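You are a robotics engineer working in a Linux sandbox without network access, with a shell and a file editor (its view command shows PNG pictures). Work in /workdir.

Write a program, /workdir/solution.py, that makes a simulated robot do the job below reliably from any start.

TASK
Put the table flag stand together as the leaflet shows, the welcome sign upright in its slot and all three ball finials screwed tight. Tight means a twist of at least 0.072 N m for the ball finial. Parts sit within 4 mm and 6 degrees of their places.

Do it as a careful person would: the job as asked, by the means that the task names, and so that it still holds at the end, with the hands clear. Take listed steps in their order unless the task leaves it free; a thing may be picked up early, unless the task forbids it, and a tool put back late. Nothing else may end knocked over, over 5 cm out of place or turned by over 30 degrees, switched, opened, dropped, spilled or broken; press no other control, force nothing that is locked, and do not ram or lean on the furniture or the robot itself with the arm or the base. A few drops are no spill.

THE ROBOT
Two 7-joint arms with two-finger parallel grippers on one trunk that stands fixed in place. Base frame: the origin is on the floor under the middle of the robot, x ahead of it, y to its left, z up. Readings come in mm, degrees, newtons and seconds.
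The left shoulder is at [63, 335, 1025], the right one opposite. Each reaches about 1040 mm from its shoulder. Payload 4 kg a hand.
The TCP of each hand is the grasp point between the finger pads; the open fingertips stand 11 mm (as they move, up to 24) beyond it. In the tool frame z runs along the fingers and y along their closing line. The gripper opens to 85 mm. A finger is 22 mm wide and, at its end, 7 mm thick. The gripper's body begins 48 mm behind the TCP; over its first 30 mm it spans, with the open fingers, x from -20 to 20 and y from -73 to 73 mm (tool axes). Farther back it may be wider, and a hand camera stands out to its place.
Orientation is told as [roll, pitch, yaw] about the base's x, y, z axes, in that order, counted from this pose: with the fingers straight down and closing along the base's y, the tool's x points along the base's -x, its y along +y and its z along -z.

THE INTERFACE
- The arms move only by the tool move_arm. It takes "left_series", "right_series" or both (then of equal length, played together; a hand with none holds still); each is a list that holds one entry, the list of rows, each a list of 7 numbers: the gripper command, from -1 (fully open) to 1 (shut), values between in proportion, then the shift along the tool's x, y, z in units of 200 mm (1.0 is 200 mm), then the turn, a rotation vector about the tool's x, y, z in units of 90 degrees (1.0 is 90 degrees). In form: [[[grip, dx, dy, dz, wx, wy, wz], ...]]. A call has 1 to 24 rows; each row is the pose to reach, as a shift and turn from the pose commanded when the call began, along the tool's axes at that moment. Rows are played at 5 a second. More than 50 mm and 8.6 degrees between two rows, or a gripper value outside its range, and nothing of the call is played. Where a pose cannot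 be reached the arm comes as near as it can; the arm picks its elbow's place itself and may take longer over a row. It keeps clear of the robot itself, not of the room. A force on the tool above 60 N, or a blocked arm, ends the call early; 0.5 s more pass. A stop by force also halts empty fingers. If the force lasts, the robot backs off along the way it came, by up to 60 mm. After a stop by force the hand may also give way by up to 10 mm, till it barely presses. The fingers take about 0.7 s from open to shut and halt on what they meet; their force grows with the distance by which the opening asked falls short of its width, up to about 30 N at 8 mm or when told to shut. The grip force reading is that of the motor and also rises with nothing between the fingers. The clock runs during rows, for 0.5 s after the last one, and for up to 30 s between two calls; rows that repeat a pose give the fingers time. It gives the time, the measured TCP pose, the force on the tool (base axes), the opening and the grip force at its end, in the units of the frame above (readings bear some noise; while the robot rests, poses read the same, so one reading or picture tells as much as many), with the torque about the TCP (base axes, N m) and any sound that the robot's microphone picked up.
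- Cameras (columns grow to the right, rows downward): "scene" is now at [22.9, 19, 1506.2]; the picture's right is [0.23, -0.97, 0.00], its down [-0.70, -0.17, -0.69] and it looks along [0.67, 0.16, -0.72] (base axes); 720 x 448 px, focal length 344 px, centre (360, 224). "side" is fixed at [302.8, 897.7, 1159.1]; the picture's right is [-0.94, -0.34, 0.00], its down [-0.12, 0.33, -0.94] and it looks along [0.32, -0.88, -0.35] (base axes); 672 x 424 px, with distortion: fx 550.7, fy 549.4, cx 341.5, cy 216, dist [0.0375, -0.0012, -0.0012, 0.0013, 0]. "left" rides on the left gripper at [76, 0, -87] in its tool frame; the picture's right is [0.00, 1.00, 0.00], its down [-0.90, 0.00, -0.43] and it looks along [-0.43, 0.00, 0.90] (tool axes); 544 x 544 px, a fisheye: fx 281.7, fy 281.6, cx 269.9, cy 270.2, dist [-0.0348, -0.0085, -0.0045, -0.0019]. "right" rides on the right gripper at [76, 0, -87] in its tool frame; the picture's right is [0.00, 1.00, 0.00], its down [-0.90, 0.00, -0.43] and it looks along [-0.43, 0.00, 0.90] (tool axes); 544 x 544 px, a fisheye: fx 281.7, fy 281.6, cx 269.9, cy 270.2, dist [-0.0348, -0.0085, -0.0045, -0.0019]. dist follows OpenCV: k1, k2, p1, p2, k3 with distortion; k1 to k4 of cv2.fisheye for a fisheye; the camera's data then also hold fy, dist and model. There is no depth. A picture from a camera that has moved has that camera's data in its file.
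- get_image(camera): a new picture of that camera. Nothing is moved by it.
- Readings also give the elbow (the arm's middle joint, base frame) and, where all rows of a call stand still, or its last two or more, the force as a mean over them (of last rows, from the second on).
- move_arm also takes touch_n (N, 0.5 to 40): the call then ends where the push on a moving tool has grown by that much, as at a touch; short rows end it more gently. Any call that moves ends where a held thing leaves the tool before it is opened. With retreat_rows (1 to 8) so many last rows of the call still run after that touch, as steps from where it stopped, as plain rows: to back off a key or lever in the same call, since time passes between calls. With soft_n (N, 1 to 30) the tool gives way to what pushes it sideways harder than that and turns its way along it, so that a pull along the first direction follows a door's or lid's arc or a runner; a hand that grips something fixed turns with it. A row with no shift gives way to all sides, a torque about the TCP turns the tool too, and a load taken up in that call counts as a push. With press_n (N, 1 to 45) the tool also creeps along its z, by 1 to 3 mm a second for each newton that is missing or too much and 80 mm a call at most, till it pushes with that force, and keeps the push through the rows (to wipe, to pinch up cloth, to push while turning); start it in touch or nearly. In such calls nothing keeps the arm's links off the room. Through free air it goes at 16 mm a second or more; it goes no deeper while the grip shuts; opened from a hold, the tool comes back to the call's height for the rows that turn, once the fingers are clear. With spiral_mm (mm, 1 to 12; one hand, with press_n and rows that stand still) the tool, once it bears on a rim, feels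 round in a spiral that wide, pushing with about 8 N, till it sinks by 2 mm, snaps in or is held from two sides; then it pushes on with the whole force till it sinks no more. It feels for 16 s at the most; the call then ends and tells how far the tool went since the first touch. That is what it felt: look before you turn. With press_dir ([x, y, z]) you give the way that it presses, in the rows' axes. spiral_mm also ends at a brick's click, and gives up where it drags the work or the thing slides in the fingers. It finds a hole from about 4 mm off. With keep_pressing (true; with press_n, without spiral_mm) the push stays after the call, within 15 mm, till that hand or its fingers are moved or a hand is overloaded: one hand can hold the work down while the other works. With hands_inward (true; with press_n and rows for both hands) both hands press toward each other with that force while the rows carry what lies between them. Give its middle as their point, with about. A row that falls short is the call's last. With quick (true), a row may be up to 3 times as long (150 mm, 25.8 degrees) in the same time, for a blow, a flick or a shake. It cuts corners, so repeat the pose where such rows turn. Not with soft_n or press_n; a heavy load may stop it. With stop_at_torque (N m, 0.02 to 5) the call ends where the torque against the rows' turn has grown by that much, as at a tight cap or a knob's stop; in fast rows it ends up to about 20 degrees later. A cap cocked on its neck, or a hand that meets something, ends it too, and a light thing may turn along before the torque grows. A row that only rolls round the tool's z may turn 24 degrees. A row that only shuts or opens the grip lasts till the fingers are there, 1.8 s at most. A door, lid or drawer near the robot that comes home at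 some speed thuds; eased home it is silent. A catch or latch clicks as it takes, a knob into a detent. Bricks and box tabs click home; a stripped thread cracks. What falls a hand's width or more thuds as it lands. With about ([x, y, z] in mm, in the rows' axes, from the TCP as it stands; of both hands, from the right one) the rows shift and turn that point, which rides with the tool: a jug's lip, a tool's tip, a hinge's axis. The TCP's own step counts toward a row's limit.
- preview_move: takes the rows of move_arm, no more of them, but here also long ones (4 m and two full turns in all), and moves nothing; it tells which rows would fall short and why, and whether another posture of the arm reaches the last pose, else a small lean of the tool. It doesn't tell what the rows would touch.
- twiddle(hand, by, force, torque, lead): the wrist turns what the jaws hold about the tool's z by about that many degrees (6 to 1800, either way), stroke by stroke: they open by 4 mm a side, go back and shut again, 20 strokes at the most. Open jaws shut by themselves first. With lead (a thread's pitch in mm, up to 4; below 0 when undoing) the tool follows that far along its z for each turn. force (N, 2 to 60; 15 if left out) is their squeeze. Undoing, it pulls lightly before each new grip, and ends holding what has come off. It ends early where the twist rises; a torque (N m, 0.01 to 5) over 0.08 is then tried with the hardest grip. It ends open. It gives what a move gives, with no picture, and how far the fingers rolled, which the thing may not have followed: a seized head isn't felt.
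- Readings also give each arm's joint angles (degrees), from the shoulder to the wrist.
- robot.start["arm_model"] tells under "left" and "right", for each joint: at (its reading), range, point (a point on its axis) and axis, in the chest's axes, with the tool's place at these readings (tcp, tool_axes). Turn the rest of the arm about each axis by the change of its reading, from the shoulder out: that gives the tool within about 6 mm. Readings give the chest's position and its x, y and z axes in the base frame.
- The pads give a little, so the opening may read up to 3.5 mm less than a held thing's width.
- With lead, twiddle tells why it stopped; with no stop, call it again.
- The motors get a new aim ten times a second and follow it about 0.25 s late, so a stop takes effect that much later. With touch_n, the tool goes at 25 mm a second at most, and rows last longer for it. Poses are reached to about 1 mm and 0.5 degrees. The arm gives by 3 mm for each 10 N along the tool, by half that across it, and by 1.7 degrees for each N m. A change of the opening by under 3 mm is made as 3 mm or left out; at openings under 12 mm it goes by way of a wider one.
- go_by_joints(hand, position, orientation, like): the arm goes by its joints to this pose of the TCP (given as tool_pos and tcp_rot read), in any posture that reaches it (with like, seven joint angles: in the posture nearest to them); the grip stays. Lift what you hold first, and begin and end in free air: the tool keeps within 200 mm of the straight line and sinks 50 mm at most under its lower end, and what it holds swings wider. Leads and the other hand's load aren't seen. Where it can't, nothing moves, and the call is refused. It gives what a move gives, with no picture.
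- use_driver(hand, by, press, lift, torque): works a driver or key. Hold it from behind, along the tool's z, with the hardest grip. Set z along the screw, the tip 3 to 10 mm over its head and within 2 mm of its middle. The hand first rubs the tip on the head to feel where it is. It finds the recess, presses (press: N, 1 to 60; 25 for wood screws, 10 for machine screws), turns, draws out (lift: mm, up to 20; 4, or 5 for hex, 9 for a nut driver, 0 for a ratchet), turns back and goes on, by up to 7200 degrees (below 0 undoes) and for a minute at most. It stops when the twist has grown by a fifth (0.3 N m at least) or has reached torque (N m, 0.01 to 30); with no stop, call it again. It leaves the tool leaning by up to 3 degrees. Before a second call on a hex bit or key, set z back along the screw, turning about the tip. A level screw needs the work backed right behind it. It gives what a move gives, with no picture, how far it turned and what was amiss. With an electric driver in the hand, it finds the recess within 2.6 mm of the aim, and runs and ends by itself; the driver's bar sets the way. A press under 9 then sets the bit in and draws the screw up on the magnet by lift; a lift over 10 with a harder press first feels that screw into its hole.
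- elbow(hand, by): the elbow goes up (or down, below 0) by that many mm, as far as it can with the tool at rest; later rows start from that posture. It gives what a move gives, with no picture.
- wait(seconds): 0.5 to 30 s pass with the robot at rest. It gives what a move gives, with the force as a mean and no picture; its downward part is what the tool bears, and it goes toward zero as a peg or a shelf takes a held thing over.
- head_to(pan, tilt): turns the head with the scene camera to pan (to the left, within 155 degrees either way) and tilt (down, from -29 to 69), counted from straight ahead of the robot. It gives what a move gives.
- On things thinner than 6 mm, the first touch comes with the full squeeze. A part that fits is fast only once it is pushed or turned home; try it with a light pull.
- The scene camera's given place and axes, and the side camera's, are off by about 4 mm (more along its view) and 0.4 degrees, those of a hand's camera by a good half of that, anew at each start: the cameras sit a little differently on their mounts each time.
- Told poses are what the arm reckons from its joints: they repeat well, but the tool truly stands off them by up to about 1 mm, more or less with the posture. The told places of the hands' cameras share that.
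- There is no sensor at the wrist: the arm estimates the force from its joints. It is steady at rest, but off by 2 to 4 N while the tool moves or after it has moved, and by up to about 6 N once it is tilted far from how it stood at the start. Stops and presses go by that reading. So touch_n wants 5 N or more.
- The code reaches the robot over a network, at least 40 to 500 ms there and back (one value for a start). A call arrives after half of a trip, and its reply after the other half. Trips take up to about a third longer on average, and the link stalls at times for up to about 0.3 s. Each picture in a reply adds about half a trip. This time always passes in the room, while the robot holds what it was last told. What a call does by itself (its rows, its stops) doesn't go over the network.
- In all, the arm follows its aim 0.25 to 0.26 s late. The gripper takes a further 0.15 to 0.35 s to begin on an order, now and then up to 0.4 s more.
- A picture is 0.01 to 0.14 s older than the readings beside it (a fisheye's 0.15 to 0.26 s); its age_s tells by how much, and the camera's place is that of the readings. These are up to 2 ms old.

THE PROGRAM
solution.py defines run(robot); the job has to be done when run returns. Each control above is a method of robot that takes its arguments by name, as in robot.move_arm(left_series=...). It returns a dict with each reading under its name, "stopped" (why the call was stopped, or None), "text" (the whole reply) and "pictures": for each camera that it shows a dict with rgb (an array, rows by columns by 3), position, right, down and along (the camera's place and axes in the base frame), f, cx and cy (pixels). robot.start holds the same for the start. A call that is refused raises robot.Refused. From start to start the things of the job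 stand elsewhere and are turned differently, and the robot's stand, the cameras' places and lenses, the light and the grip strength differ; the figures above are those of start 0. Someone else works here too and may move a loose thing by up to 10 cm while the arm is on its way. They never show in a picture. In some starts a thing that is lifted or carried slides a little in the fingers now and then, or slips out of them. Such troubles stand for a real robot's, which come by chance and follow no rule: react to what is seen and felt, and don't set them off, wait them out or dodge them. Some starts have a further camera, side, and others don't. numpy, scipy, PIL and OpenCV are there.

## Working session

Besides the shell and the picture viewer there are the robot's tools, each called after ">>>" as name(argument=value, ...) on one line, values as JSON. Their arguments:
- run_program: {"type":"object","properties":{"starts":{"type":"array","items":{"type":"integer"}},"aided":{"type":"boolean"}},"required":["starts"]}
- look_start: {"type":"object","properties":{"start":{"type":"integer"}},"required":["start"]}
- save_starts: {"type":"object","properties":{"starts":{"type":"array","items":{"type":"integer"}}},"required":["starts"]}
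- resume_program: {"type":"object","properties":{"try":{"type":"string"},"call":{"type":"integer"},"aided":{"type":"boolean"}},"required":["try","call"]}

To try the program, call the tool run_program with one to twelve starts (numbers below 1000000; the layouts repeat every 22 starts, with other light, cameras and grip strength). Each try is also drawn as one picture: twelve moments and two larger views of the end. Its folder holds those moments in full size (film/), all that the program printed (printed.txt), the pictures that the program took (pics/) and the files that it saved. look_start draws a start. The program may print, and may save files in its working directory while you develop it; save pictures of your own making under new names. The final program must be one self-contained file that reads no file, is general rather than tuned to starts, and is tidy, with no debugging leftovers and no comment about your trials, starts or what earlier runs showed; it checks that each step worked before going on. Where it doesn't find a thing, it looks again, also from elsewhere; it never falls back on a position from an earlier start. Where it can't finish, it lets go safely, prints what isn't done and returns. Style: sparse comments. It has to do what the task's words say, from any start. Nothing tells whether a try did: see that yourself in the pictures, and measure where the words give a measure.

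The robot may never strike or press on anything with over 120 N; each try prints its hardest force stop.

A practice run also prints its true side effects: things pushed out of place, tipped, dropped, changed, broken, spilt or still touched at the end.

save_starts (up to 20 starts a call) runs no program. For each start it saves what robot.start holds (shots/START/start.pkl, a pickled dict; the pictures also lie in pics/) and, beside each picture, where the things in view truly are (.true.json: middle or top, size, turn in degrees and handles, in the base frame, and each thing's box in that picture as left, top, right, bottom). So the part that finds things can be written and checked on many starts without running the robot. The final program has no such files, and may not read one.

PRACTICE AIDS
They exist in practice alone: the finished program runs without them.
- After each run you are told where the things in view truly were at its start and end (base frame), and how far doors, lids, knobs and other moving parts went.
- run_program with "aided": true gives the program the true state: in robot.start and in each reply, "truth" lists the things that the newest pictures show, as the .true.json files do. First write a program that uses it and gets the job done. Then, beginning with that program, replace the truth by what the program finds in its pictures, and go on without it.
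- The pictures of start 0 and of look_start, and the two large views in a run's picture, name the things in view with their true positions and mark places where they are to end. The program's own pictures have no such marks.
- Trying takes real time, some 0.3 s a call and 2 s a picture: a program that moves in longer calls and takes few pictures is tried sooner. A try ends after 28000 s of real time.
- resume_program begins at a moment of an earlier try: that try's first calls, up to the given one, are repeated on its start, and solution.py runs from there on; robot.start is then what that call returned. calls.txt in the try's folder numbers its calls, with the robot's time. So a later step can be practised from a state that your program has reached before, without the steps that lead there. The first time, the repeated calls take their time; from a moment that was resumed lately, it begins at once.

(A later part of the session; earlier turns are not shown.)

```bash
cd /workdir/dev; cat e_scene.py; cat x_hooks.py x_job.py lib.py show.py tplan.py
```

```text
# ----------------------------------------------------------------- looking

LENS, SIGHT = vec(76, 0, -87), unit(vec(-0.43, 0, 0.903))
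PAST_FINGERS = [rot(Y, 14) @ SIGHT, rot(Y, 34) @ SIGHT]
NARROW = 20.0
VIEWS = np.array([pose(R=tool_down(way + camera, lean, way)) for way in range(0, 360, 30)
                  for lean in range(0, 91, 15) for camera in ((0, 90, 180, 270) if lean else (0,))])
TABLETOP = box((AREA[0, 0], 1500), (-1500, 700), (TABLE - 40, TABLE - 1))
SURROUNDS = np.array([box((-200, 110), (-250, 250), (0, 1560)), box((AREA[1, 0], 1500), (-1500, 700), (TABLE, 1100)),
                      box((AREA[0, 0], 1500), (-1500, AREA[0, 1] - 20), (TABLE, TABLE + 50))])
UNSEEN = np.array([box(*AREA.T, (TABLE, 925)), box((860, 1000), AREA[:, 1], (TABLE, 1020))])


def aimed(T, target, sight):
    """The poses T, shifted so that target lies at sight from the hand camera."""
    return shifted(T, target - T[..., :3, :3] @ (LENS + sight) - T[..., :3, 3])


class Scene(Rig):
    """What is known of the things on the table, and the looks that keep it true."""

    def __init__(self, robot):
        super().__init__(robot)
        self.rng = np.random.default_rng(0)
        self.daring = 0.0
        self.cameras = {}
        self.leaflet, self.base, self.sign = Part("leaflet", LEAFLET), Part("base", BASE), Part("welcome sign", SIGN)
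        self.masts = [Part("tall mast", TALL_MAST), Part("short mast", SHORT_MAST), Part("short mast", SHORT_MAST)]
        self.flags = [Part("pink flag", PINK_FLAG), Part("red flag", RED_FLAG), Part("white flag", WHITE_FLAG)]
        self.finials = [Part("ball finial", FINIAL) for _ in range(3)]
        self.holders = [Part("sign holder", SIGN_HOLDER), Part("mast holder", MAST_HOLDER),
                        Part("flag holder", FLAG_HOLDER)]
        self.pieces = [self.sign, *self.masts, *self.flags, *self.finials]
        self.parts = [self.leaflet, self.base, *self.pieces, *self.holders]

    def scenery(self, *ignored):
        return np.concatenate([NOTHING] + [part.boxes for part in self.parts if part not in ignored])

    def obstacles(self, arm, *ignored):
        unseen = NOTHING if self.cameras and self.base.local is not None else UNSEEN
        return np.concatenate([[TABLETOP], SURROUNDS, unseen, self.scenery(arm.load, *ignored), arm.other.boxes()])

    def ranked(self, costs, count):
        """Indices of the cheapest choices, shuffled a little once a step has failed."""
        order = np.argsort(costs + self.daring * self.rng.normal(size=len(costs)))[:count]
        return order[np.isfinite(costs[order])]

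    def reach(self, arm, path):
        """Brings the arm to the path's first pose, in a posture that can follow the rest."""
        boxes = self.obstacles(arm)
        return arm.travel(arm.postures(path, boxes), boxes)

    def park(self, arm):
        rests = [pose((560, arm.out * 330, 1020) if arm.load else (430, arm.out * 450, 1050), tool_down(way, 10))
                 for way in (0, -60 * arm.out, 60 * arm.out)]
        if not any(max(gap(arm.T, T)) < 10 for T in rests) and not any(self.reach(arm, [T]) for T in rests):
            raise Trouble(f"the {arm.side} arm finds no way back")

    def snap(self, arm):
        self.call("wait", seconds=0.5)
        data = self.robot.get_image(camera=arm.side)["pictures"][arm.side]
        picture = Picture(data, arm.T, np.concatenate([arm.boxes(), arm.other.boxes()]))
        if arm in self.cameras:
            picture.develop(*self.cameras[arm])
        return picture

    def look(self, arm, points, slope, distance, others=(), ignored=(), keep_clear=NOTHING):
        """A picture of the points, from about that slope and from another side than the others."""
        target = points.mean(0)
        T = np.concatenate([aimed(VIEWS, target, k * distance * sight) for k in (1, 1.25, 1.6) for sight in PAST_FINGERS])
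        eyes = T[:, :3, 3] + T[:, :3, :3] @ LENS
        way = unit(target - eyes)
        cost = (arm.strain(T) + 3 * np.linalg.norm(eyes - target, axis=1) / distance
                + ((np.degrees(np.arcsin(-way[:, 2])) - slope) / 14) ** 2
                + np.linalg.norm(T[:, :3, :3] - arm.T[:3, :3], axis=(1, 2)) / 3)
        for picture in others:
            cost += 6 * (way @ unit(target - picture.eye)) ** 2
        near = self.ranked(cost, 500)
        boxes = np.concatenate([self.obstacles(arm), keep_clear])
        near = near[clearance(carried(T[near], hand_beads(NARROW)), boxes, 20) > 15][:120]
        screens = np.concatenate([self.scenery(*ignored), arm.other.boxes()])
        brass = self.scenery(*ignored, *(part for part in self.parts if part not in self.masts + self.finials))
        cost = cost[near] + [10 * hidden(eyes[i], points, screens).mean()
                             + 3 * hidden(eyes[i], 3 * points - 2 * eyes[i], brass).mean() for i in near]
        arm.open_to(NARROW)
        for i in near[self.ranked(cost, 25)]:
            if arm.travel(arm.postures([T[i]], boxes), boxes):
                return [self.snap(arm)]
        return []

    def nearer_arm(self, part):
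        return self.arms[int(part.middle[1] < 0)]

    def close_ups(self, part, slopes=(70, 45)):
        points = apply(part.T, part.shape.probes[0][1])
        distance = 140 + 0.5 * np.ptp(part.shape.corners, axis=0).max()
        pictures = []
        for arm in (self.nearer_arm(part), self.nearer_arm(part).other):
            if not arm.load and len(pictures) < len(slopes):
                self.park(arm.other)
                for slope in slopes[len(pictures):]:
                    pictures += self.look(arm, points, slope, distance, pictures, [part])
        if not pictures:
            raise Trouble(f"there is no view of the {part.name}")
        return pictures

    def examine(self, part):
        """Finds a loose part anew from close by; False if it isn't to be seen there."""
        pictures = self.close_ups(part)
        found = search(part.shape, pictures, self.scenery(part, *self.guests(part)), self.rng, 1, 1.5, [part.T])
        if not found or found[0][0] < 0.3:
            return False
        moved = norm(apply(found[0][1], part.shape.middle) - part.middle) > 15
        part.T = found[0][1]
        self.place_holders()
        if moved:
            return self.examine(part)
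        self.last_look = pictures
        return True

    def guests(self, host):
        return [part for guest in self.pieces if guest.host is host for part in (guest, *self.guests(guest))]

    def missing(self, pictures):
        """The parts that these pictures do not show where they are believed to be."""
        return [part for part in (self.base, *self.pieces)
                if part.local is None or presence(part, pictures, self.scenery(part)) < 0.2]

    def place_holders(self):
        def standing(part):
            return part.local is not None and not part.host and part.T[2, 2] > 0.9

        if standing(self.sign):
            self.holders[0].T = pose((*self.sign.T[:2, 3], TABLE), frame(Z, self.sign.T[:3, 0]))
        if all(map(standing, self.masts)):
            feet = np.array([mast.T[:3, 3] for mast in self.masts])
            line = np.linalg.svd(feet - feet.mean(0))[2][0]
            self.holders[1].T = pose((*feet.mean(0)[:2], TABLE), frame(Z, line))

    def overview(self):
        pictures, again = [], bool(self.cameras)
        for arm in self.arms:
            if arm.load:
                continue
            self.park(arm.other)
            own, rows = [], (420, 200) if arm.out > 0 else (-240, -20)
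            for x, y, R in [(x, y, R) for x, R, order in ((740, tool_down(0, 25), 1), (590, tool_down(0, 25), -1),
                                                          (600, tool_down(180, 12, 0), 1)) for y in rows[::order]]:
                shake = again * self.rng.uniform(-1, 1, 3)
                target = (x, y, TABLE + 10) + shake * (40, 70, 0)
                if self.reach(arm, [aimed(pose(R=rot(Z, 35 * shake[2]) @ R), target, 350 * SIGHT)]):
                    arm.open_to(85)
                    own.append(self.snap(arm))
            if own and arm not in self.cameras:
                wood = np.median(np.vstack([picture.table_tones() for picture in own]), 0)
                for picture in own:
                    picture.develop(wood, np.zeros(3))
                self.cameras[arm] = wood, lens_offset(own, 85)
                for picture in own:
                    picture.develop(*self.cameras[arm])
            pictures += own
        return pictures

    def survey(self):
        """Looks the table over and finds everything that lies loose on it."""
        pictures, doubtful = self.overview(), []
        loose = [part for part in (self.leaflet, self.base, *self.pieces, self.holders[2]) if not part.host]
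        while loose:
            kind = [part for part in loose if part.shape is loose[0].shape]
            later = loose + [guest for part in loose for guest in self.guests(part)]
            found = search(kind[0].shape, pictures, self.scenery(*later), self.rng, len(kind))
            for part, (quality, T) in zip(kind, found + [(0, None)] * len(kind)):
                loose.remove(part)
                if quality > 0.12 or not self.guests(part):
                    part.local = T if quality > 0.12 else None
                if quality < 0.4 and part in self.pieces and part.local is not None:
                    doubtful.append(part)
            if kind[0] is self.base and self.base.local is not None:
                for part in self.missing(pictures):
                    if part.host in self.parts:
                        part.host = part.local = None
                        loose.append(part)
            self.place_holders()
        for part in doubtful:
            if not self.examine(part):
                part.local = None


import pickle, time, traceback
np.set_printoptions(precision=1, suppress=True, linewidth=170)
TRUTH = {}
T0 = time.process_time()
def log(*a):
    print('%6.0f' % SC[0].now['clock'], *a, flush=True)
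SC = []
_init = Scene.__init__
def init(s, robot):
    SC.append(s); s.count = 0
    get = robot.get_image
    def get_image(**k):
        r = get(**k); s.truth = r.get('truth') or []; s.raw = r['pictures'][k['camera']]; return r
    robot.get_image = get_image
    _init(s, robot)
Scene.__init__ = init
_snap = Scene.snap
def snap(s, arm):
    p = _snap(s, arm); s.count += 1; p.n = s.count; p.side = arm.side; p.truth = s.truth
    cv2.imwrite('p%03d.jpg' % p.n, s.raw['rgb'][..., ::-1], [cv2.IMWRITE_JPEG_QUALITY, 97, cv2.IMWRITE_JPEG_SAMPLING_FACTOR, cv2.IMWRITE_JPEG_SAMPLING_FACTOR_444])
    pickle.dump(dict(pic={k: v for k, v in s.raw.items() if k != 'rgb'}, side=arm.side, tool=p.tool, blockers=p.blockers, camera=s.cameras.get(arm), truth=s.truth,
                     parts=[(q.name, None if q.local is None else q.T) for q in s.parts], now={k: v for k, v in s.now.items() if k not in ('pictures', 'text', 'truth', 'arm_model')}), open('p%03d.pkl' % p.n, 'wb'))
    return p
Scene.snap = snap
def versus(part, truth):
    ts = [t for t in truth if t['name'] == part.name.replace('base', 'flag stand base')]
    if part.local is None: return 'NONE'
    if not ts: return ''
    t = min(ts, key=lambda t: norm(part.middle - t['centre']))
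    yaw = heading(-part.T[:3, 2] if 'finial' in part.name else part.T[:3, 0])
    return 'err %s yaw %.0f/%.0f tilt %.0f/%s' % (part.middle - t['centre'], yaw, t['yaw'], angle(part.T[:3, 2], Z), t['tilt'])
_examine = Scene.examine
def examine(s, part):
    r = _examine(s, part); log('examine', part.name, r, 'p%d' % s.count, part.middle, versus(part, s.truth)); return r
Scene.examine = examine

FITS = []
def logged(f):
    def g(parts, priors, pictures, scenery, *a, **k):
        before = [p.T for p in parts]; DEPTH.append(1)
        seen, matched = f(parts, priors, pictures, scenery, *a, **k); DEPTH.pop()
        if parts[0].name and not DEPTH:
            FITS.append(dict(clock=SC[0].now['clock'], pics=[p.n for p in pictures], names=[p.name for p in parts], before=before, after=[p.T for p in parts], priors=priors, scenery=scenery, seen=seen, matched=matched))
            pickle.dump(FITS[-1], open('f%03d.pkl' % len(FITS), 'wb'))
            SC[0].note = 'f%d p%s ' % (len(FITS), ','.join(str(p.n) for p in pictures)) + '; '.join('%s %s d%s %s' % (p.name[:6], ' '.join('%d/%d' % (m, s) for m, s in zip(matched[i], seen[i])), p.middle - apply(before[i], p.shape.middle), versus(p, pictures[-1].truth + pictures[0].truth)) for i, p in enumerate(parts))
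        return seen, matched
    return g
DEPTH = []
fit, track = logged(fit), logged(track)
def hook(cls, name, before=None, after=None):
    f = getattr(cls, name)
    def g(s, *a, **k):
        if before: log(name, before(s, *a, **k))
        r = f(s, *a, **k)
        if after: log(' ' + name, after(s, r, *a, **k))
        return r
    setattr(cls, name, g)
hook(Scene, 'survey', lambda s: '', lambda s, r: [p.name for p in s.parts if p.local is None])
hook(Handler, 'pick', lambda s, p, n: '%s %s w%.0f slew %.0f lean %.0f %s' % (p.name, n.arm.side, n.grasps.width, n.grasps.slew, angle(n.T[:3, 2], -Z), n.T[:3, 3]))
hook(Handler, 'close_in', None, lambda s, r, a, T, *x: '%s open %.1f off %s F %s | %s' % (a.side, a.opening, a.T[:3, 3] - T[:3, 3], s.now[a.side + '_wrist_force'], s.note))
hook(Handler, 'fit_load', None, lambda s, r, *a: s.note)
hook(Handler, 'carry', None, lambda s, r, a, *g: '%s lean %.0f' % (r[1], angle(a.T[:3, 2], -Z)))
hook(Handler, 'confirm', None, lambda s, r, *a: s.note)
hook(Handler, 'set_aside', lambda s, p, *a: p.name, lambda s, r, *a: r)
hook(Goal, 'offset', None, lambda s, r, *a: np.array(r))
hook(Job, 'inspect', None, lambda s, r, *a: s.note)
hook(Job, 'turn_mast', lambda s, a, m, d: '%s %.0f' % (a.side, d))
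hook(Job, 'screwing_plan', None, lambda s, r, *a: (r[0].side, np.array(r[1])))
hook(Job, 'finial_height', None, lambda s, r, f, a: '%.2f %s' % (r - top_of(f.host), s.note))
hook(Job, 'recover', lambda s: '')
_missing = Scene.missing
def missing(s, pictures):
    r = _missing(s, pictures)
    if r: log('missing', [p.name for p in r])
    return r
Scene.missing = missing
_call = Rig.call
def call(s, name, **k):
    try: r = _call(s, name, **k)
    except s.robot.Refused as e:
        log('REFUSED', name, e); raise
    odd = {a: b for a, b in r.items() if a not in ('text', 'pictures', 'truth', 'clock', 'taken') and not a.startswith(('left_', 'right_', 'chest', 'head')) and 'allow a turn' not in a and b is not None}
    if odd: log('  !', name, str(r.get('stopped') or odd)[:90].replace('the force on the tool changed by as much as was asked','touch').split('; the')[0], [v for a, v in odd.items() if 'went' in a] or '')
    return r
Rig.call = call
_run = run
_print = print
def print(*a, **k):
    _print(*a, **k, file=LOG); LOG.flush()
    if not a[0][:6].strip().isdigit(): _print('%.0f' % SC[0].now['clock'], *a)
LOG = open('log.txt', 'w')
def run(robot):
    try: _run(robot)
    finally:
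        s = SC[0]; print('cpu %.0f pictures %d' % (time.process_time() - T0, s.count))
import sys,glob,pickle,time,os
for f in ('a_core','b_boxes','b_shapes','c_vision','d_motion','e_scene','f_handling','g_job'):
    exec(compile(open(f'/workdir/dev/{f}.py').read(),f'/workdir/dev/{f}.py','exec'))
np.set_printoptions(precision=2,suppress=True,linewidth=170)
START=pickle.load(open('/workdir/shots/0/start.pkl','rb'))
class FakeRobot:
    class Refused(Exception): pass
    def __init__(s,now): s.start=dict(now); s.start.setdefault('arm_model',START['arm_model'])
def load_pic(f):
    d=pickle.load(open(f,'rb')); rig=Rig(FakeRobot(d['now'])); a=rig.arms[d['side']=='right']
    p=Picture(d['pic'],a.T,np.concatenate([a.boxes(),a.other.boxes()])); p.side=d['side']; p.name=f; p.opening=a.opening; p.truth=d['truth']; p.raw=d['pic']['rgb']
    return p
NOTHING=np.empty((0,4,4))
def load_run(D,pat='survey',offsets=None):
    if offsets is None and os.path.exists(D+'/offs.pkl'): offsets=pickle.load(open(D+'/offs.pkl','rb'))
    ps=[load_pic(f) for f in sorted(glob.glob(D+f'/snap*{pat}*.pkl'))]
    sv=ps if pat=='survey' else [p for p in ps if 'survey' in p.name] or load_run(D)
    for s in HANDS:
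        wood=np.median(np.vstack([p.table_tones() for p in sv if p.side==s]),0)
        for p in ps:
            if p.side==s: p.wood=wood; p.develop(wood,np.zeros(3) if offsets is None else offsets[s])
    return ps
RUNS=['/workdir/runs/019_start0']+sorted(glob.glob('/workdir/runs/020_*'))
def draw(p,parts,scale=2,crop=None,scenery=np.empty((0,4,4)),gamma=.8):
    im=cv2.resize(np.uint8(255*(p.raw[...,::-1]/255.)**gamma),None,fx=scale,fy=scale,interpolation=cv2.INTER_CUBIC)
    for part in parts:
        r=edges(p,part,np.concatenate([scenery,p.blockers]+[o.boxes for o in parts if o is not part]),2)
        for uv,s,o in zip(p.project(r[:,:3]),r[:,7],r[:,6]):
            cv2.circle(im,tuple(np.int32(((uv+.5)*scale-.5)*16)),12,(0,255,0) if s>.5 and abs(o)<1 else (255,0,255),-1,cv2.LINE_AA,4)
    if crop:
        c,h=crop; uv=np.int32(np.clip(p.project(c),h,544-h)*scale); h=int(h*scale); im=im[uv[1]-h:uv[1]+h,uv[0]-h:uv[0]+h]
    return im
def tile(ims,cols,out='/tmp/m.png'):
    h=max(i.shape[0] for i in ims);w=max(i.shape[1] for i in ims)
    o=np.zeros((h*((len(ims)+cols-1)//cols),w*cols,3),np.uint8)
    for k,i in enumerate(ims): o[h*(k//cols):h*(k//cols)+i.shape[0],w*(k%cols):w*(k%cols)+i.shape[1]]=i
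    cv2.imwrite(out,o)
SHAPES={'leaflet':LEAFLET,'base':BASE,'welcome sign':SIGN,'tall mast':TALL_MAST,'short mast':SHORT_MAST,'pink flag':PINK_FLAG,'red flag':RED_FLAG,'white flag':WHITE_FLAG,'ball finial':FINIAL,'sign holder':SIGN_HOLDER,'mast holder':MAST_HOLDER,'flag holder':FLAG_HOLDER}
def rundir(r): return r if os.path.isdir(r) else glob.glob('/workdir/runs/'+r+'*')[0]
def cams(D):
    c={}
    for f in sorted(glob.glob(D+'/p0[0-3]*.pkl')):
        d=pickle.load(open(f,'rb'))
        if d['camera'] is not None: c[d['side']]=d['camera']
    return c
def pic(D,n):
    D=rundir(D); d=pickle.load(open(D+'/p%03d.pkl'%n,'rb')); raw=cv2.imread(D+'/p%03d.jpg'%n)[...,::-1]
    p=Picture({**d['pic'],'rgb':raw},d['tool'],d['blockers']); p.raw=raw; p.n=n; p.side=d['side']; p.truth=d['truth']; p.now=d['now']
    p.parts=[Part(a,SHAPES[a],T) for a,T in d['parts']]
    cam=d['camera'] or cams(D).get(d['side'])
    if cam is None: cam=(np.median(p.table_tones(),0),np.zeros(3))
    p.develop(*cam); return p
def load_fit(D,n):
    D=rundir(D); f=pickle.load(open(D+'/f%03d.pkl'%n,'rb')); f['pictures']=[pic(D,k) for k in f['pics']]
    f['parts']=[Part(a,SHAPES[a],T) for a,T in zip(f['names'],f['after'])]; return f
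def settle(parts,ps,scenery):
    src=open('/workdir/dev/c_vision.py').read(); src=src[src.index('def fit('):src.index('def resting')].replace('def fit(','def _f(').replace('        picture.eye = eye\n','        pass\n')
    exec(src,globals()); _f(parts,[(q.T,np.zeros(6)) for q in parts],ps,scenery,(7,5,3,2,2))
from lib import *
# show.py run half fN fN pN ...
D=sys.argv[1]; h=int(sys.argv[2]); ims=[]; size=int(os.environ.get('S',380))
for a in sys.argv[3:]:
    if a[0]=='f':
        f=load_fit(D,int(a[1:])); settle(f['parts'],f['pictures'],f['scenery']); q=f['parts'][-1]; c=q.T[:3,3]*.6+.4*q.middle
        ims+=[draw(p,f['parts'],size/2/h,(c,h),f['scenery']) for p in f['pictures']]
    else:
        p=pic(D,int(a[1:])); ims.append(draw(p,[q for q in p.parts if q.local is not None and 'holder' not in q.name] if a[0]=='p' else [],size/544))
tile(ims,int(os.environ.get('C',4)))
from lib import *
def desc(plan,part=None):
    _,arm,g,T,_,seat=plan
    return '%s%.0f/%.0f%s'%(arm.side[0],g.width,angle(T[:3,2],-Z),'s%d'%g.slew if g.slew else '')
class Dry(Job):
    def find(s,p): return True
    def pick(s,p,plan): s.out.append(p.name[:2]+':'+desc(plan)); plan.arm.load=p; s.last=plan
    def put_down(s,arm,goal): arm.load.T=goal.seats[0]; arm.load=None; s.out[-1]+='>aside'
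    def insert(s,arm,goal):
        p=arm.load; p.host=goal.host; p.local=goal.seats[s.last.seat]; arm.load=None
        if p in s.flags: s.out[-1]+='@%d'%(15*(s.last.seat//2)-75)
    def aim(s,flag,offset=0,tolerance=2):
        for _ in range(6):
            e=s.flag_error(flag,offset)
            if abs(e)<tolerance: return
            a,path,turn=s.turning_plan(flag.host,e); s.out.append('t%.0f'%turn); flag.host.T=flag.host.T@pose(R=rot(Z,turn))
    def tighten(s,f):
        a,sh,path=s.screwing_plan(f); s.out.append('[%s%.0f/%.0f]'%(a.side[0],sh[1],sh[2])); s.tight.add(f)
    def survey(s): pass
    def recover(s): pass
def load_job(D):
    j=Dry(FakeRobot(START)); j.cameras={1:1}; j.out=[]
    for n,T in pickle.load(open(D+'/found.pkl','rb')):
        p=[p for p in j.parts if p.name==n.replace('flag stand ','') and p.local is None][0]; p.T=T
    return j
if __name__=='__main__':
  for D in RUNS[int(sys.argv[1]):int(sys.argv[2])]:
    if D.endswith('28'): continue
    j=load_job(D); t0=time.time(); ok=j.assemble()
    print(D[-2:],ok,'%.0fs'%(time.time()-t0),' '.join(j.out),flush=True)
```

```bash
cd /workdir/dev; cat f_handling.py
```

```text
# ------------------------------------------------------ picking and placing

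AWAY, LIFT, HOVER = 45.0, 45.0, 8.0
Plan = namedtuple("Plan", "cost arm grasps T hold seat")


class Goal:
    """The poses (seats) that a part may take on a host, and how deep it goes in at entry."""

    def __init__(self, host, seats, costs=0.0, depth=0.0, entry=()):
        self.host, self.seats, self.depth, self.entry = host, np.array(seats), depth, entry
        self.costs = np.zeros(len(seats)) + costs

    @property
    def T(self):
        return self.host.T if self.host else np.eye(4)

    @property
    def up(self):
        return self.T[:3, 2]

    def offset(self, part):
        """From the nearest seat: how far the part's leading end is aside and above, and its tilt."""
        local = inv(self.T) @ part.T
        seat = self.seats[np.linalg.norm(self.seats[:, :3, :3] - local[:3, :3], axis=(1, 2)).argmin()]
        end = apply(inv(seat), np.mean(self.entry, 0) - self.depth * Z)
        off = apply(local, end) - apply(seat, end)
        return norm(off[:2]), off[2], angle(local[:3, 2], seat[:3, 2])


def crowding(stations, opening, boxes):
    """A cost for how tightly the hand fits through each row of poses; infinite where it doesn't."""
    def room(spheres, obstacles, enough):
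        spheres = carried(stations.reshape(-1, 4, 4), spheres)
        return clearance(spheres, obstacles, enough).reshape(stations.shape[:2]).min(1)

    fingers, palm = room(finger_beads(opening), boxes, 5), room(palm_beads(opening), [TABLETOP, *boxes], 16)
    fits = (fingers > 0.6) & (palm > 4) & (room(finger_beads(opening), [TABLETOP], 1) > 0.3)
    return np.where(fits, (5 - fingers) / 2 + (16 - palm) / 6, np.inf)


def with_retreat(T):
    return np.stack([backed(T, d) for d in np.linspace(0, AWAY, 4)], -3)


def pinched(opening, width):
    return max(width - 4, 0.45) < opening < width + 3.5


def lifted(T):
    return shifted(T, LIFT * Z)


class Handler(Scene):
    def pinches(self, arm, part, grasps, ignored):
        """Tool poses that can take the part where it is, raised off what it rests on, with their holds and costs."""
        boxes = np.concatenate([SURROUNDS, self.scenery(part, *ignored)])
        contact = backed(part.T @ grasps.T, grasps.depth[:, None] - fingertip(grasps.width))[:, :3, 3]
        slew = rot(Z, grasps.slew)
        lies = shifted(np.tile(pose(R=slew) @ part.T, (len(contact), 1, 1)), contact - contact @ slew.T)
        T = lies @ grasps.T
        keep = np.isfinite(arm.strain(shifted(T, 3 * Z))) & (T[:, 2, 2] < 0.05)
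        T, lies, cost, depth = T[keep], lies[keep], grasps.cost[keep] + abs(grasps.slew) / 6, grasps.depth[keep]
        up = unit(Z - T[:, 2, 1:2] * T[:, :3, 1])
        bite = -depth * (up * T[:, :3, 2]).sum(1) + 11 * np.abs((up * T[:, :3, 0]).sum(1))
        fingers = np.vstack([finger_beads(grasps.opening), finger_beads(grasps.width)[-16:]])
        near = [TABLETOP, *(B for B in boxes if clearance(dots(part.middle[None, None]), [B], 100)[0] < 100)]
        tight = np.arange(len(T))
        while len(tight):
            tight = tight[(clearance(carried(T[tight], fingers), near, 1) < 0.8) & (bite[tight] >= grasps.bite)]
            T[tight] = shifted(T[tight], 0.5 * up[tight])
            bite[tight] -= 0.5
        keep = bite >= grasps.bite
        if grasps.slew:
            body = beads(part.shape.boxes)
            keep &= clearance(carried(lies, body), near, 2) > clearance(carried(part.T[None], body), near, 2) - 1.5
            keep &= clearance(carried(np.linalg.inv(T) @ part.T, body), hand_boxes(grasps.opening), 2) > 1.5
        T, lies, cost = T[keep], lies[keep], cost[keep] + 4 * grasps.bite / bite[keep]
        stations = np.concatenate([with_retreat(T), shifted(T, LIFT / 2 * Z)[:, None], lifted(T)[:, None]], 1)
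        cost += arm.strain(stations).max(1) + crowding(stations, grasps.opening, boxes)
        order = self.ranked(cost, 200)
        return T[order], np.linalg.inv(lies[order]) @ T[order], cost[order]

    def placings(self, arm, part, holds, costs, opening, goal, ignored=(), stay=0.0):
        """The best (cost, hold, seat) for the part, held with the tool at one of holds in its frame."""
        seats = goal.T @ goal.seats
        own = clearance(carried(seats, beads(part.shape.boxes)), self.scenery(part, goal.host, *ignored), 4)
        hold, seat = grid(np.arange(len(holds)), np.flatnonzero(own > 0)).T
        T = seats[seat] @ holds[hold]
        rises = [shifted(T, k * (goal.depth + 2 * HOVER) * goal.up)[:, None] for k in (0.3, 0.6, 1)]
        stations = np.concatenate([with_retreat(T), *rises], 1)
        outward = (unit(T[:, :3, 3] - arm.chain.shoulder) * T[:, :3, 2])[:, :2].sum(1)
        cost = (costs[hold] + goal.costs[seat] + (4 - own[seat]) / 2 + arm.strain(stations).max(1) - outward
                + stay * np.linalg.norm(T[:, :3, :3] - arm.T[:3, :3], axis=(1, 2)))
        order = self.ranked(cost, 400)
        boxes = np.concatenate([SURROUNDS, self.scenery(part, *ignored)])
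        cost = cost[order] + crowding(stations[order], opening, boxes)
        return [(cost[i], hold[order[i]], seat[order[i]]) for i in self.ranked(cost, 25)]

    def can_follow(self, arm, path):
        return len(arm.postures(path, np.concatenate([[TABLETOP], SURROUNDS, self.scenery(arm.load)]))) > 0

    def plan(self, part, goal, ignored=()):
        """The best way to take the part to the goal, or None; straight grasps come before slewed ones."""
        for slew in sorted({abs(grasps.slew) for grasps in part.shape.grasps}):
            plans = []
            for arm, grasps in itertools.product(self.arms, part.shape.grasps):
                if abs(grasps.slew) == slew:
                    T, holds, costs = self.pinches(arm, part, grasps, ignored)
                    plans += [Plan(cost, arm, grasps, T[i], holds[i], seat) for cost, i, seat
                              in self.placings(arm, part, holds, costs, grasps.opening, goal, ignored)]
            for i in self.ranked(np.array([plan.cost for plan in plans]), 60):
                _, arm, _, T, hold, seat = plans[i]
                if (self.can_follow(arm, [backed(T, AWAY), T, lifted(T)])
                        and self.can_follow(arm, self.way_in(goal.T @ goal.seats[seat] @ hold, goal))):
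                    return plans[i]
        return None

    @staticmethod
    def way_in(T, goal):
        return [shifted(T, (goal.depth + HOVER) * goal.up), T, backed(T, AWAY)]

    def approach(self, arm, path, opening):
        """Goes to the start of a straight way toward a grasp."""
        arm.open_to(opening)
        if not self.reach(arm, [backed(path[0], AWAY), *path]):
            raise Trouble(f"the {arm.side} arm finds no way there")

    def close_in(self, arm, T, width, shut=0.0):
        arm.follow(backed(T, AWAY))
        arm.way_out = arm.opening
        if arm.feel(T) > 3:
            raise Trouble("something is in the fingers' way")
        arm.open_to(shut)
        if not pinched(arm.opening, width):
            raise Trouble(f"the fingers closed to {arm.opening:.0f} mm")

    def let_go(self, arm):
        """Opens the hand as wide as it came in and draws it back."""
        if arm.way_out is not None:
            arm.open_to(arm.way_out)
            arm.way_out = arm.load = None
            arm.feel(backed(arm.T, AWAY), 12)

    def pick(self, part, plan):
        _, arm, grasps, T, hold, _ = plan
        self.park(arm.other)
        self.approach(arm, [T, lifted(T)], grasps.opening)
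        before, contact = part.T, backed(T, -15)[:3, 3]
        pictures, scenery = [self.snap(arm)], self.scenery(part)
        if presence(part, pictures, scenery) < 0.3:
            raise Trouble(f"the {part.name} has moved")
        track([part], [(pose(contact), vec(2, 2, 0.3, 0.5, 0.5, 3))], pictures, scenery, self.rng)
        change = part.T @ inv(before)
        shift = (apply(change, contact) - contact) * (1, 1, 0)
        if norm(shift) > 7:
            raise Trouble(f"the {part.name} has moved")
        T = shifted(turned(T, rot(Z, rotvec(change[:3, :3])[2]), contact), shift)
        self.close_in(arm, T, grasps.width, grasps.shut)
        part.T = T @ inv(hold)
        part.hand_to(arm)
        arm.load, arm.grasps = part, grasps
        arm.follow(lifted(arm.T), 8)
        self.fit_load(arm, [self.snap(arm)])

    def fit_load(self, arm, pictures, host=None):
        """Finds how the part sits in the hand, and with it where the host is."""
        part, scenery = arm.load, self.scenery(arm.load, host)
        if not pinched(arm.opening, arm.grasps.width):
            raise Trouble(f"the {part.name} has left the tool")
        rolls = 8 if part in self.finials else 3
        parts, priors = [part], [(backed(arm.T, -15), vec(2, 0.6, 2, rolls, 8, rolls))]
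        if host:
            parts, priors = [host, part], [self.prior(host), *priors]
        track(parts, priors, pictures, scenery, self.rng)
        if presence(part, pictures, self.scenery(part)) < 0.3:
            raise Trouble(f"the {part.name} has left the tool")
        if host and presence(host, pictures, self.scenery(host)) < 0.3:
            raise Trouble(f"the {host.name} has moved")

    def prior(self, part):
        """How far a part of the stand may be from where it is believed to be."""
        if part is self.base:
            part.T = pose((*part.T[:2, 3], TABLE), frame(Z, part.T[:3, 0]))
            return part.T, vec(2.5, 2.5, 1.2, 0.25, 0.25, 1.2)
        if part in self.masts:
            return part.T @ pose((0, 0, 15)), vec(1.5, 1.5, 1, 1.5, 1.5, 0)
        return part.T, vec(2, 2, 2, 3, 3, 0 if part in self.finials else 8)

    def carry(self, arm, goal, stay=0.0):
        """Brings the held part over one of the goal's seats; gives it, and whether the arm went far."""
        holds = inv(arm.load.local)[None]
        for _, _, seat in self.placings(arm, arm.load, holds, np.zeros(1), arm.way_out, goal, stay=stay):
            path = self.way_in(goal.T @ goal.seats[seat] @ holds[0], goal)
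            if max(gap(arm.T, path[0])) < 20:
                arm.follow(path[0], 5)
                return goal.seats[seat], False
            self.park(arm.other)
            if self.reach(arm, path):
                return goal.seats[seat], True
        raise Trouble(f"the {arm.load.name} can't be placed as it is held")

    def spot(self, arm, goal, seat):
        """Pictures of the held part over its seat, for which the other hand goes where it sees most."""
        pictures, part = [self.snap(arm)], arm.load
        points = np.vstack([apply(goal.T, goal.entry) + rise * goal.up for rise in (1.5, 5)])
        blind = hidden(pictures[0].eye, points, np.concatenate([self.scenery(), arm.boxes()])).mean() >= 0.5
        path = self.way_in(goal.T @ seat @ inv(part.local), goal)
        swept = np.concatenate([placed(T, hand_boxes(arm.way_out)) for T in path])
        slope, ignored = (15, [part, goal.host]) if goal.host in self.masts else (35, [part])
        for _ in range(1 + blind):
            pictures += self.look(arm.other, np.vstack([points, points + 12 * goal.up]), slope, 150,
                                  pictures[int(blind):], ignored, swept)
        return pictures

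    def insert(self, arm, goal):
        part = arm.load

        def at(height):
            return shifted(goal.T @ seat, height * goal.up) @ inv(part.local)

        def watch():
            self.fit_load(arm, [self.snap(arm), self.snap(arm.other)], goal.host)
            return goal.offset(part)

        for attempt in range(8):
            seat, far = self.carry(arm, goal, 4.0 * bool(attempt))
            if far or attempt % 3 == 0:
                self.fit_load(arm, self.spot(arm, goal, seat), goal.host)
            else:
                watch()
            if max(gap(arm.T, at(goal.depth + HOVER))) > 2.5 + attempt / 3:
                continue
            arm.follow(at(goal.depth + 4), 3)
            if arm.feel(at(-1.5)) > 6:
                arm.spiral(-goal.up)
            aside, above, tilt = watch()
            if aside < 1.8 and tilt < 6 and above < min(goal.depth / 2, 3):
                part.host, part.local = goal.host, seat
                self.let_go(arm)
                return self.confirm(part, goal, [self.snap(arm), self.snap(arm.other)])
            arm.feel(shifted(arm.T, (goal.depth + HOVER - above) * goal.up), 10)
        raise Trouble(f"the {part.name} doesn't go in")

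    def confirm(self, part, goal, pictures):
        """Checks in the pictures that a placed part sits in its seat."""
        parts = [goal.host, part]
        track(parts, [self.prior(p) for p in parts], pictures, self.scenery(*parts), self.rng)
        aside, above, tilt = goal.offset(part)
        if presence(part, pictures, self.scenery(part)) < 0.3 or aside > 3 or above > 3 or tilt > 7:
            part.hand_to(None)
            raise Trouble(f"the {part.name} isn't in its place")

    def free_spots(self, part):
        """Places on the open table for the part, as it lies now but turned any way."""
        spots = dots(grid(np.arange(550, 700, 20), np.arange(-300, 460, 20), (TABLE + 10,)))[:, None]
        room = clearance(spots, self.scenery(part), 110)
        cost = -room / 15 + np.linalg.norm(spots[:, 0, :3] - part.middle, axis=1) / 200
        seats, costs = [], []
        for i in self.ranked(cost, 8):
            for yaw in range(0, 360, 30):
                R = rot(Z, yaw) @ part.T[:3, :3]
                foot = vec(*(R @ part.shape.middle)[:2], (part.shape.corners @ R[2]).min() - 1.5)
                seats.append(pose(vec(*spots[i, 0, :2], TABLE) - foot, R))
                costs.append(cost[i])
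        return np.array(seats), np.array(costs)

    def put_down(self, arm, goal):
        part = arm.load
        arm.feel(self.carry(arm, goal)[0] @ inv(part.local))
        part.hand_to(None)
        self.let_go(arm)

    def set_aside(self, part, goal=None):
        """Moves a loose part to open table; with a goal, to where it can be taken there from."""
        seats, costs = self.free_spots(part)
        here = part.T
        for _ in range(12):
            plan = self.plan(part, Goal(None, seats, costs, 15))
            if not plan:
                break
            part.T = seats[plan.seat]
            useful = not goal or self.plan(part, goal)
            part.T = here
            if useful:
                self.pick(part, plan)
                self.put_down(plan.arm, Goal(None, seats[plan.seat, None], depth=15))
                return True
            costs[plan.seat % 12::12] += 3
        return False

    def fetch(self, part, goal):
        """Picks the part up so that it can go to the goal, after clearing the way if need be."""
        for _ in range(4):
            self.find(part)
            plan = self.plan(part, goal)
            if plan:
                return self.pick(part, plan)
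            ends = part.middle, apply(goal.T, goal.seats[0, :3, 3])
            near = [other for other in self.flags + self.finials if other is not part and not other.host
                    and other.local is not None and min(norm(other.middle - end) for end in ends) < 130]
            hindrances = (other for other in near if self.plan(part, goal, [other]))
            if not (any(self.find(other) and self.set_aside(other) for other in hindrances)
                    or part in self.flags + self.finials and self.set_aside(part, goal)):
                break
        raise Trouble(f"there is no grasp for the {part.name}")

    def find(self, part):
        for _ in range(3):
            if part.local is not None and self.examine(part):
                if not [other for other in self.missing(self.last_look) if other.local is not None]:
                    return True
                self.survey()
                if part.local is not None and self.examine(part):
                    return True
            self.survey()
        raise Trouble(f"the {part.name} isn't to be found")
```

```bash
cd /workdir/dev; cat g_job.py
```

```text
# ----------------------------------------------------------------- the job

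PITCH = 0.82
THREAD = 5.0
FLIP = rot(X, 180)
FLAG_ROOM = Shape([("brass", block((-110, 110), (-6, 34), (30, 205))), ("white", block((110, 180), (-6, 34), (70, 150)))])


def top_of(mast):
    return mast.shape.corners[:, 2].max()


class Job(Handler):
    def __init__(self, robot):
        super().__init__(robot)
        self.gathered, self.tight, self.aimed, self.straight = set(), set(), set(), set()

    def slot_goal(self):
        return Goal(self.base, [pose(SLOT - 8 * Z, rot(Z, turn)) for turn in (0, 180)], 0, 8,
                    SLOT + grid((-48, 48), (0,), (0,)))

    def hole_goal(self, hole):
        return Goal(self.base, [pose(hole - 21 * Z, rot(Z, roll)) for roll in ROLLS], 0, 21, [hole])

    def sleeve_goal(self, mast):
        along = heading(mast.T[:3, :3].T @ self.base.T[:3, 0])
        turns = np.repeat(np.arange(-75, 76, 15), 2)
        seats = [pose((0, 0, top_of(mast) - 34.6), rot(Z, along + turn) @ (FLIP if i % 2 else UPRIGHT))
                 for i, turn in enumerate(turns)]
        return Goal(mast, seats, (turns != 0) + np.abs(turns) / 20, 62, [top_of(mast) * Z])

    def stud_goal(self, mast):
        return Goal(mast, [pose((top_of(mast) - 2) * Z, rot(Z, roll)) for roll in ROLLS], 0, 2, [top_of(mast) * Z])

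    def mast_in(self, hole):
        spot = apply(self.base.T, hole - 21 * Z)
        return next((mast for mast in self.masts if mast.host is self.base and norm(mast.T[:3, 3] - spot) < 10), None)

    def on(self, host, candidates):
        return next((part for part in candidates if part.host is host and host), None)

    def empty_hands(self, keep=()):
        for arm in self.arms:
            if arm.load and arm.load not in keep:
                self.put_down(arm, Goal(None, *self.free_spots(arm.load), 15))

    def gather(self, part):
        """Brings a flag or finial forward if the masts and flags would shut it in."""
        self.empty_hands()
        self.parts.append(Part("", FLAG_ROOM, self.base.T))
        plan = self.plan(part, Goal(None, *self.free_spots(part), 15))
        self.parts.pop()
        if not plan:
            i = self.flags.index(part) if part in self.flags else 1
            mast = Part("", TALL_MAST if i == 1 else SHORT_MAST, self.base.T @ pose(HOLES[i] - 21 * Z))
            self.find(part)
            if not self.set_aside(part, self.sleeve_goal(mast) if part in self.flags else self.stud_goal(mast)):
                self.set_aside(part)
        self.gathered.add(part)

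    def mount(self, candidates, make_goal):
        """Puts one of the loose candidates in its seat."""
        self.empty_hands(candidates if self.daring < 1 else ())
        if not any(arm.load for arm in self.arms):
            loose = [part for part in candidates if not part.host]
            known = [part for part in loose if part.local is not None]
            direct = (part for part in known if len(known) > 1 and self.plan(part, make_goal()))
            self.fetch(next(direct, (known or loose)[0]), make_goal())
        self.insert(next(arm for arm in self.arms if arm.load), make_goal())

    def inspect(self, mast, pictures):
        """Fits a mast and what it carries to the pictures."""
        parts = [mast, *self.guests(mast)]
        track(parts, [self.prior(part) for part in parts], pictures, self.scenery(*parts), self.rng)
        for part in parts:
            if presence(part, pictures, self.scenery(part)) < 0.2:
                raise Trouble(f"the {part.name} has moved")

    def shaft_grips(self, arm, mast, turn=0.0, keep_clear=NOTHING):
        """Paths that take a mast by its shaft from the side and turn it, as (cost, path), the best first."""
        foot = mast.T[:3, 3]
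        heights = np.arange(46, top_of(mast) - 75, 6.0)
        ways = grid(np.arange(-100, 101, 8.0), (70, 80, 88), heights)
        T = np.array([backed(pose(apply(mast.T, height * Z), tool_down(way, lean)), 13) for way, lean, height in ways])
        arcs = np.stack([turned(np.eye(4), rot(Z, k * turn), foot) @ T for k in np.linspace(0, 1, 5)], 1)
        stations = np.concatenate([with_retreat(T), arcs[:, 1:-1], with_retreat(arcs[:, -1])], 1)
        cost = arm.strain(stations).max(1) + np.abs(ways[:, 1] - 80) / 15 + np.abs(ways[:, 2] - 56) / 20
        near = self.ranked(cost, 400)
        riders = self.guests(mast)
        cost = (cost[near] + crowding(with_retreat(T[near]), 26, np.concatenate([NOTHING] + [p.boxes for p in riders]))
                + crowding(stations[near], 26, np.concatenate([SURROUNDS, self.scenery(mast, *riders), keep_clear])))
        return [(cost[i], arcs[near[i]]) for i in self.ranked(cost, 30)]

    def hold(self, arm, mast, path):
        self.approach(arm, path, 26)
        before = apply(inv(mast.T), backed(path[0], -13)[:3, 3])
        self.inspect(mast, [self.snap(arm)])
        shift = (apply(mast.T, before) - backed(path[0], -13)[:3, 3]) * (1, 1, 0)
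        self.close_in(arm, shifted(path[0], shift), 12)
        self.inspect(mast, [self.snap(arm)])

    def flag_error(self, flag, offset=0.0):
        return wrap(heading(self.base.T[:3, 0]) + offset - heading(flag.T[:3, 0]))

    def turn_mast(self, arm, mast, degrees):
        start, n = arm.T, int(abs(degrees) / 4) + 1
        axis = backed(start, -13)[:3, 3]
        arm.play([(turned(start, rot(Z, degrees * (i + 1) / n), axis), 1.0) for i in range(n)])
        mast.T = mast.T @ pose(R=rot(Z, degrees))
        self.inspect(mast, [self.snap(arm)])

    def aim(self, flag, offset=0.0, tolerance=2.0):
        """Turns the flag's mast until the flag points along the base, or offset degrees off that."""
        mast = flag.host
        for _ in range(6):
            self.inspect(mast, self.close_ups(flag))
            error = self.flag_error(flag, offset)
            if abs(error) < tolerance:
                return
            arm, path, turn = self.turning_plan(mast, error)
            self.park(arm.other)
            self.hold(arm, mast, path)
            self.turn_mast(arm, mast, turn)
            self.let_go(arm)
        raise Trouble(f"the {flag.name} doesn't point the right way")

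    def turning_plan(self, mast, error):
        for turn in (error, error / 2, error / 3, error / 5):
            options = [(cost, arm, path) for arm in self.arms for cost, path in self.shaft_grips(arm, mast, turn)]
            for i in self.ranked(np.array([option[0] for option in options]), 30):
                _, arm, path = options[i]
                if self.can_follow(arm, [backed(path[0], AWAY), *path, backed(path[-1], AWAY)]):
                    return arm, path, turn
        raise Trouble("there is no grasp to turn the mast")

    @staticmethod
    def stroke(centre, axis, way, lean, sweep):
        """Tool poses that hold the ball at a lean and swing clockwise round its axis."""
        ways = way + np.linspace(sweep / 2, -sweep / 2, int(np.ceil(sweep / 7.5)) + 1)
        return np.array([backed(pose(centre, swing(Z, axis) @ tool_down(w, lean)), 16) for w in ways])

    def screwing_plan(self, finial):
        """The hand that turns the finial with its stroke, and the other's path to the shaft."""
        mast, centre = finial.host, apply(finial.T, BALL * Z)
        boxes = np.concatenate([SURROUNDS, self.scenery(finial, mast)])
        options = []
        for arm in self.arms:
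            for side, lean, sweep in grid((-30, -15, 0, 15, 30), (18, 25, 32, 40), (60, 90, 120, 150)):
                shape = heading(centre - arm.chain.shoulder) + side, lean, sweep
                arc = self.stroke(centre, Z, *shape)[::2]
                stations = np.concatenate([arc, with_retreat(arc[0]), with_retreat(arc[-1])])
                cost = arm.strain(stations).max() / 2 + lean / 20 + 400 / sweep + abs(side) / 40
                if np.isfinite(cost):
                    options.append((cost + crowding(stations[None], 30, boxes)[0], arm, shape, stations))
        for i in self.ranked(np.array([option[0] for option in options]), 25):
            _, arm, shape, stations = options[i]
            if self.can_follow(arm, [backed(stations[0], AWAY), *stations[:-8]]):
                swept = np.concatenate([placed(T, hand_boxes(30)) for T in stations[::2]])
                swept[:, 3, :3] += 8
                for _, path in self.shaft_grips(arm.other, mast, 0, swept)[:10]:
                    if self.can_follow(arm.other, [backed(path[0], AWAY), path[0]]):
                        return arm, shape, path[:1]
        raise Trouble("there is no way to turn the finial")

    def tighten(self, finial):
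        """Turns the finial down its thread, and on until the pads slip, while the other hand holds the mast."""
        mast = finial.host
        self.inspect(mast, self.close_ups(finial, (35,)))
        arm, shape, path = self.screwing_plan(finial)
        self.park(arm)
        self.hold(arm.other, mast, path)
        sweep = shape[2]

        def arc(sunk=0.0):
            return self.stroke(apply(finial.T, (BALL - sunk) * Z), mast.T[:3, 2], *shape)

        self.approach(arm, arc()[::3], 30)
        self.inspect(mast, [self.snap(arm), self.snap(arm.other)])
        self.close_in(arm, arc()[0], 18)
        arm.open_to(30)
        heights = [self.finial_height(finial, arm.other)]
        seated = top_of(mast) - 2 - THREAD
        for _ in range(14):
            for i in range(int(np.ceil(360 / sweep))):
                poses = arc(min(PITCH * sweep * i / 360, max(0, heights[-1] - seated)))
                arm.play([(poses[0], grip_for(30))] + [(T, 1.0) for T in poses])
                if not 14 < arm.opening < 21:
                    raise Trouble("the finial isn't between the fingers")
                arm.play([(arm.T, grip_for(30))] + [(T, grip_for(30)) for T in poses[-2::-1]])
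            heights.append(self.finial_height(finial, arm.other))
            if heights[-1] < seated + 1 and heights[-2] - heights[-1] < PITCH / 3:
                self.tight.add(finial)
                break
            if len(heights) > 3 and heights[-4] - heights[-1] < PITCH / 2:
                break
        self.let_go(arm)
        self.park(arm)
        self.let_go(arm.other)
        if finial not in self.tight:
            raise Trouble("the finial doesn't go down its thread")

    def finial_height(self, finial, arm):
        pictures, mast = [self.snap(arm)], finial.host
        fit([finial], [(finial.T, vec(0.5, 0.5, 3, 0.5, 0.5, 0))], pictures, self.scenery(finial), (5, 3, 2, 2))
        return finial.local[2, 3]

    def steps(self):
        """What is still to do, in the leaflet's order, as (description, action) lists of equal rank."""
        left, middle, right = masts = [self.mast_in(hole) for hole in HOLES]
        for part in self.flags + self.finials:
            if part not in self.gathered and part.local is not None and not any(masts) and self.daring < 1:
                return [(f"bring the {part.name} forward", lambda: self.gather(part))]
        if self.sign.host is not self.base:
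            return [("put the sign in its slot", lambda: self.mount([self.sign], self.slot_goal))]
        todo = [("set a mast", lambda i=i: self.mount(self.masts[:1] if i == 1 else self.masts[1:],
                                                      lambda: self.hole_goal(HOLES[i])))
                for i in (0, 2, 1) if not masts[i]]
        if todo:
            return todo
        for flag in self.flags:
            if flag.host in masts and flag not in self.aimed and not self.on(flag.host, self.finials):
                return [(f"turn the {flag.name}", lambda: (self.aim(flag, tolerance=4), self.aimed.add(flag)))]
        todo = [(f"put the {self.flags[i].name} on", lambda i=i: self.mount([self.flags[i]], lambda: self.sleeve_goal(masts[i])))
                for i in (2, 0, 1) if self.flags[i].host is not masts[i]]
        if todo:
            return todo
        for mast in (left, right, middle):
            finial = self.on(mast, self.finials)
            if finial not in self.tight and mast is right and abs(self.flag_error(self.flags[1])) < 25:
                back = 40 * np.sign(self.base.T[0, 1])
                return [("turn the red flag aside", lambda: self.aim(self.flags[1], back, 10))]
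            if not finial:
                return [("put a finial on", lambda: self.mount(self.finials, lambda: self.stud_goal(mast)))]
            if finial not in self.tight:
                return [("screw a finial tight", lambda: self.tighten(finial))]
        return [(f"turn the {flag.name}", lambda flag=flag: (self.aim(flag), self.straight.add(flag)))
                for flag in self.flags[::-1] if flag not in self.straight]

    def recover(self):
        """Gets the hands out of the work after a failed step, and looks again."""
        for arm in sorted(self.arms, key=lambda arm: -arm.T[2, 3]):
            if arm.load:
                try:
                    arm.feel(shifted(arm.T, 30 * Z), 10)
                    self.fit_load(arm, [self.snap(arm)])
                except Trouble:
                    arm.load.hand_to(None)
                    self.let_go(arm)
            else:
                self.let_go(arm)
        self.survey()

    def assemble(self):
        failures, description = 0, "look the table over"
        self.survey()
        while failures < 6:
            try:
                self.daring = 0.3 * failures
                if failures:
                    self.recover()
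                if self.base.local is None:
                    self.find(self.base)
                todo = self.steps()
                if not todo:
                    return True
                description, action = todo[failures // 2 % len(todo)]
                action()
                failures = 0
            except (Trouble, self.robot.Refused) as trouble:
                print(f"Could not {description}: {trouble}")
                failures += 1
        return False


def run(robot):
    job = Job(robot)
    done = job.assemble()
    for arm in job.arms:
        job.park(arm)
    print("The flag stand is together." if done else f"Not done: {job.steps()[0][0]}, and what follows it.")
```

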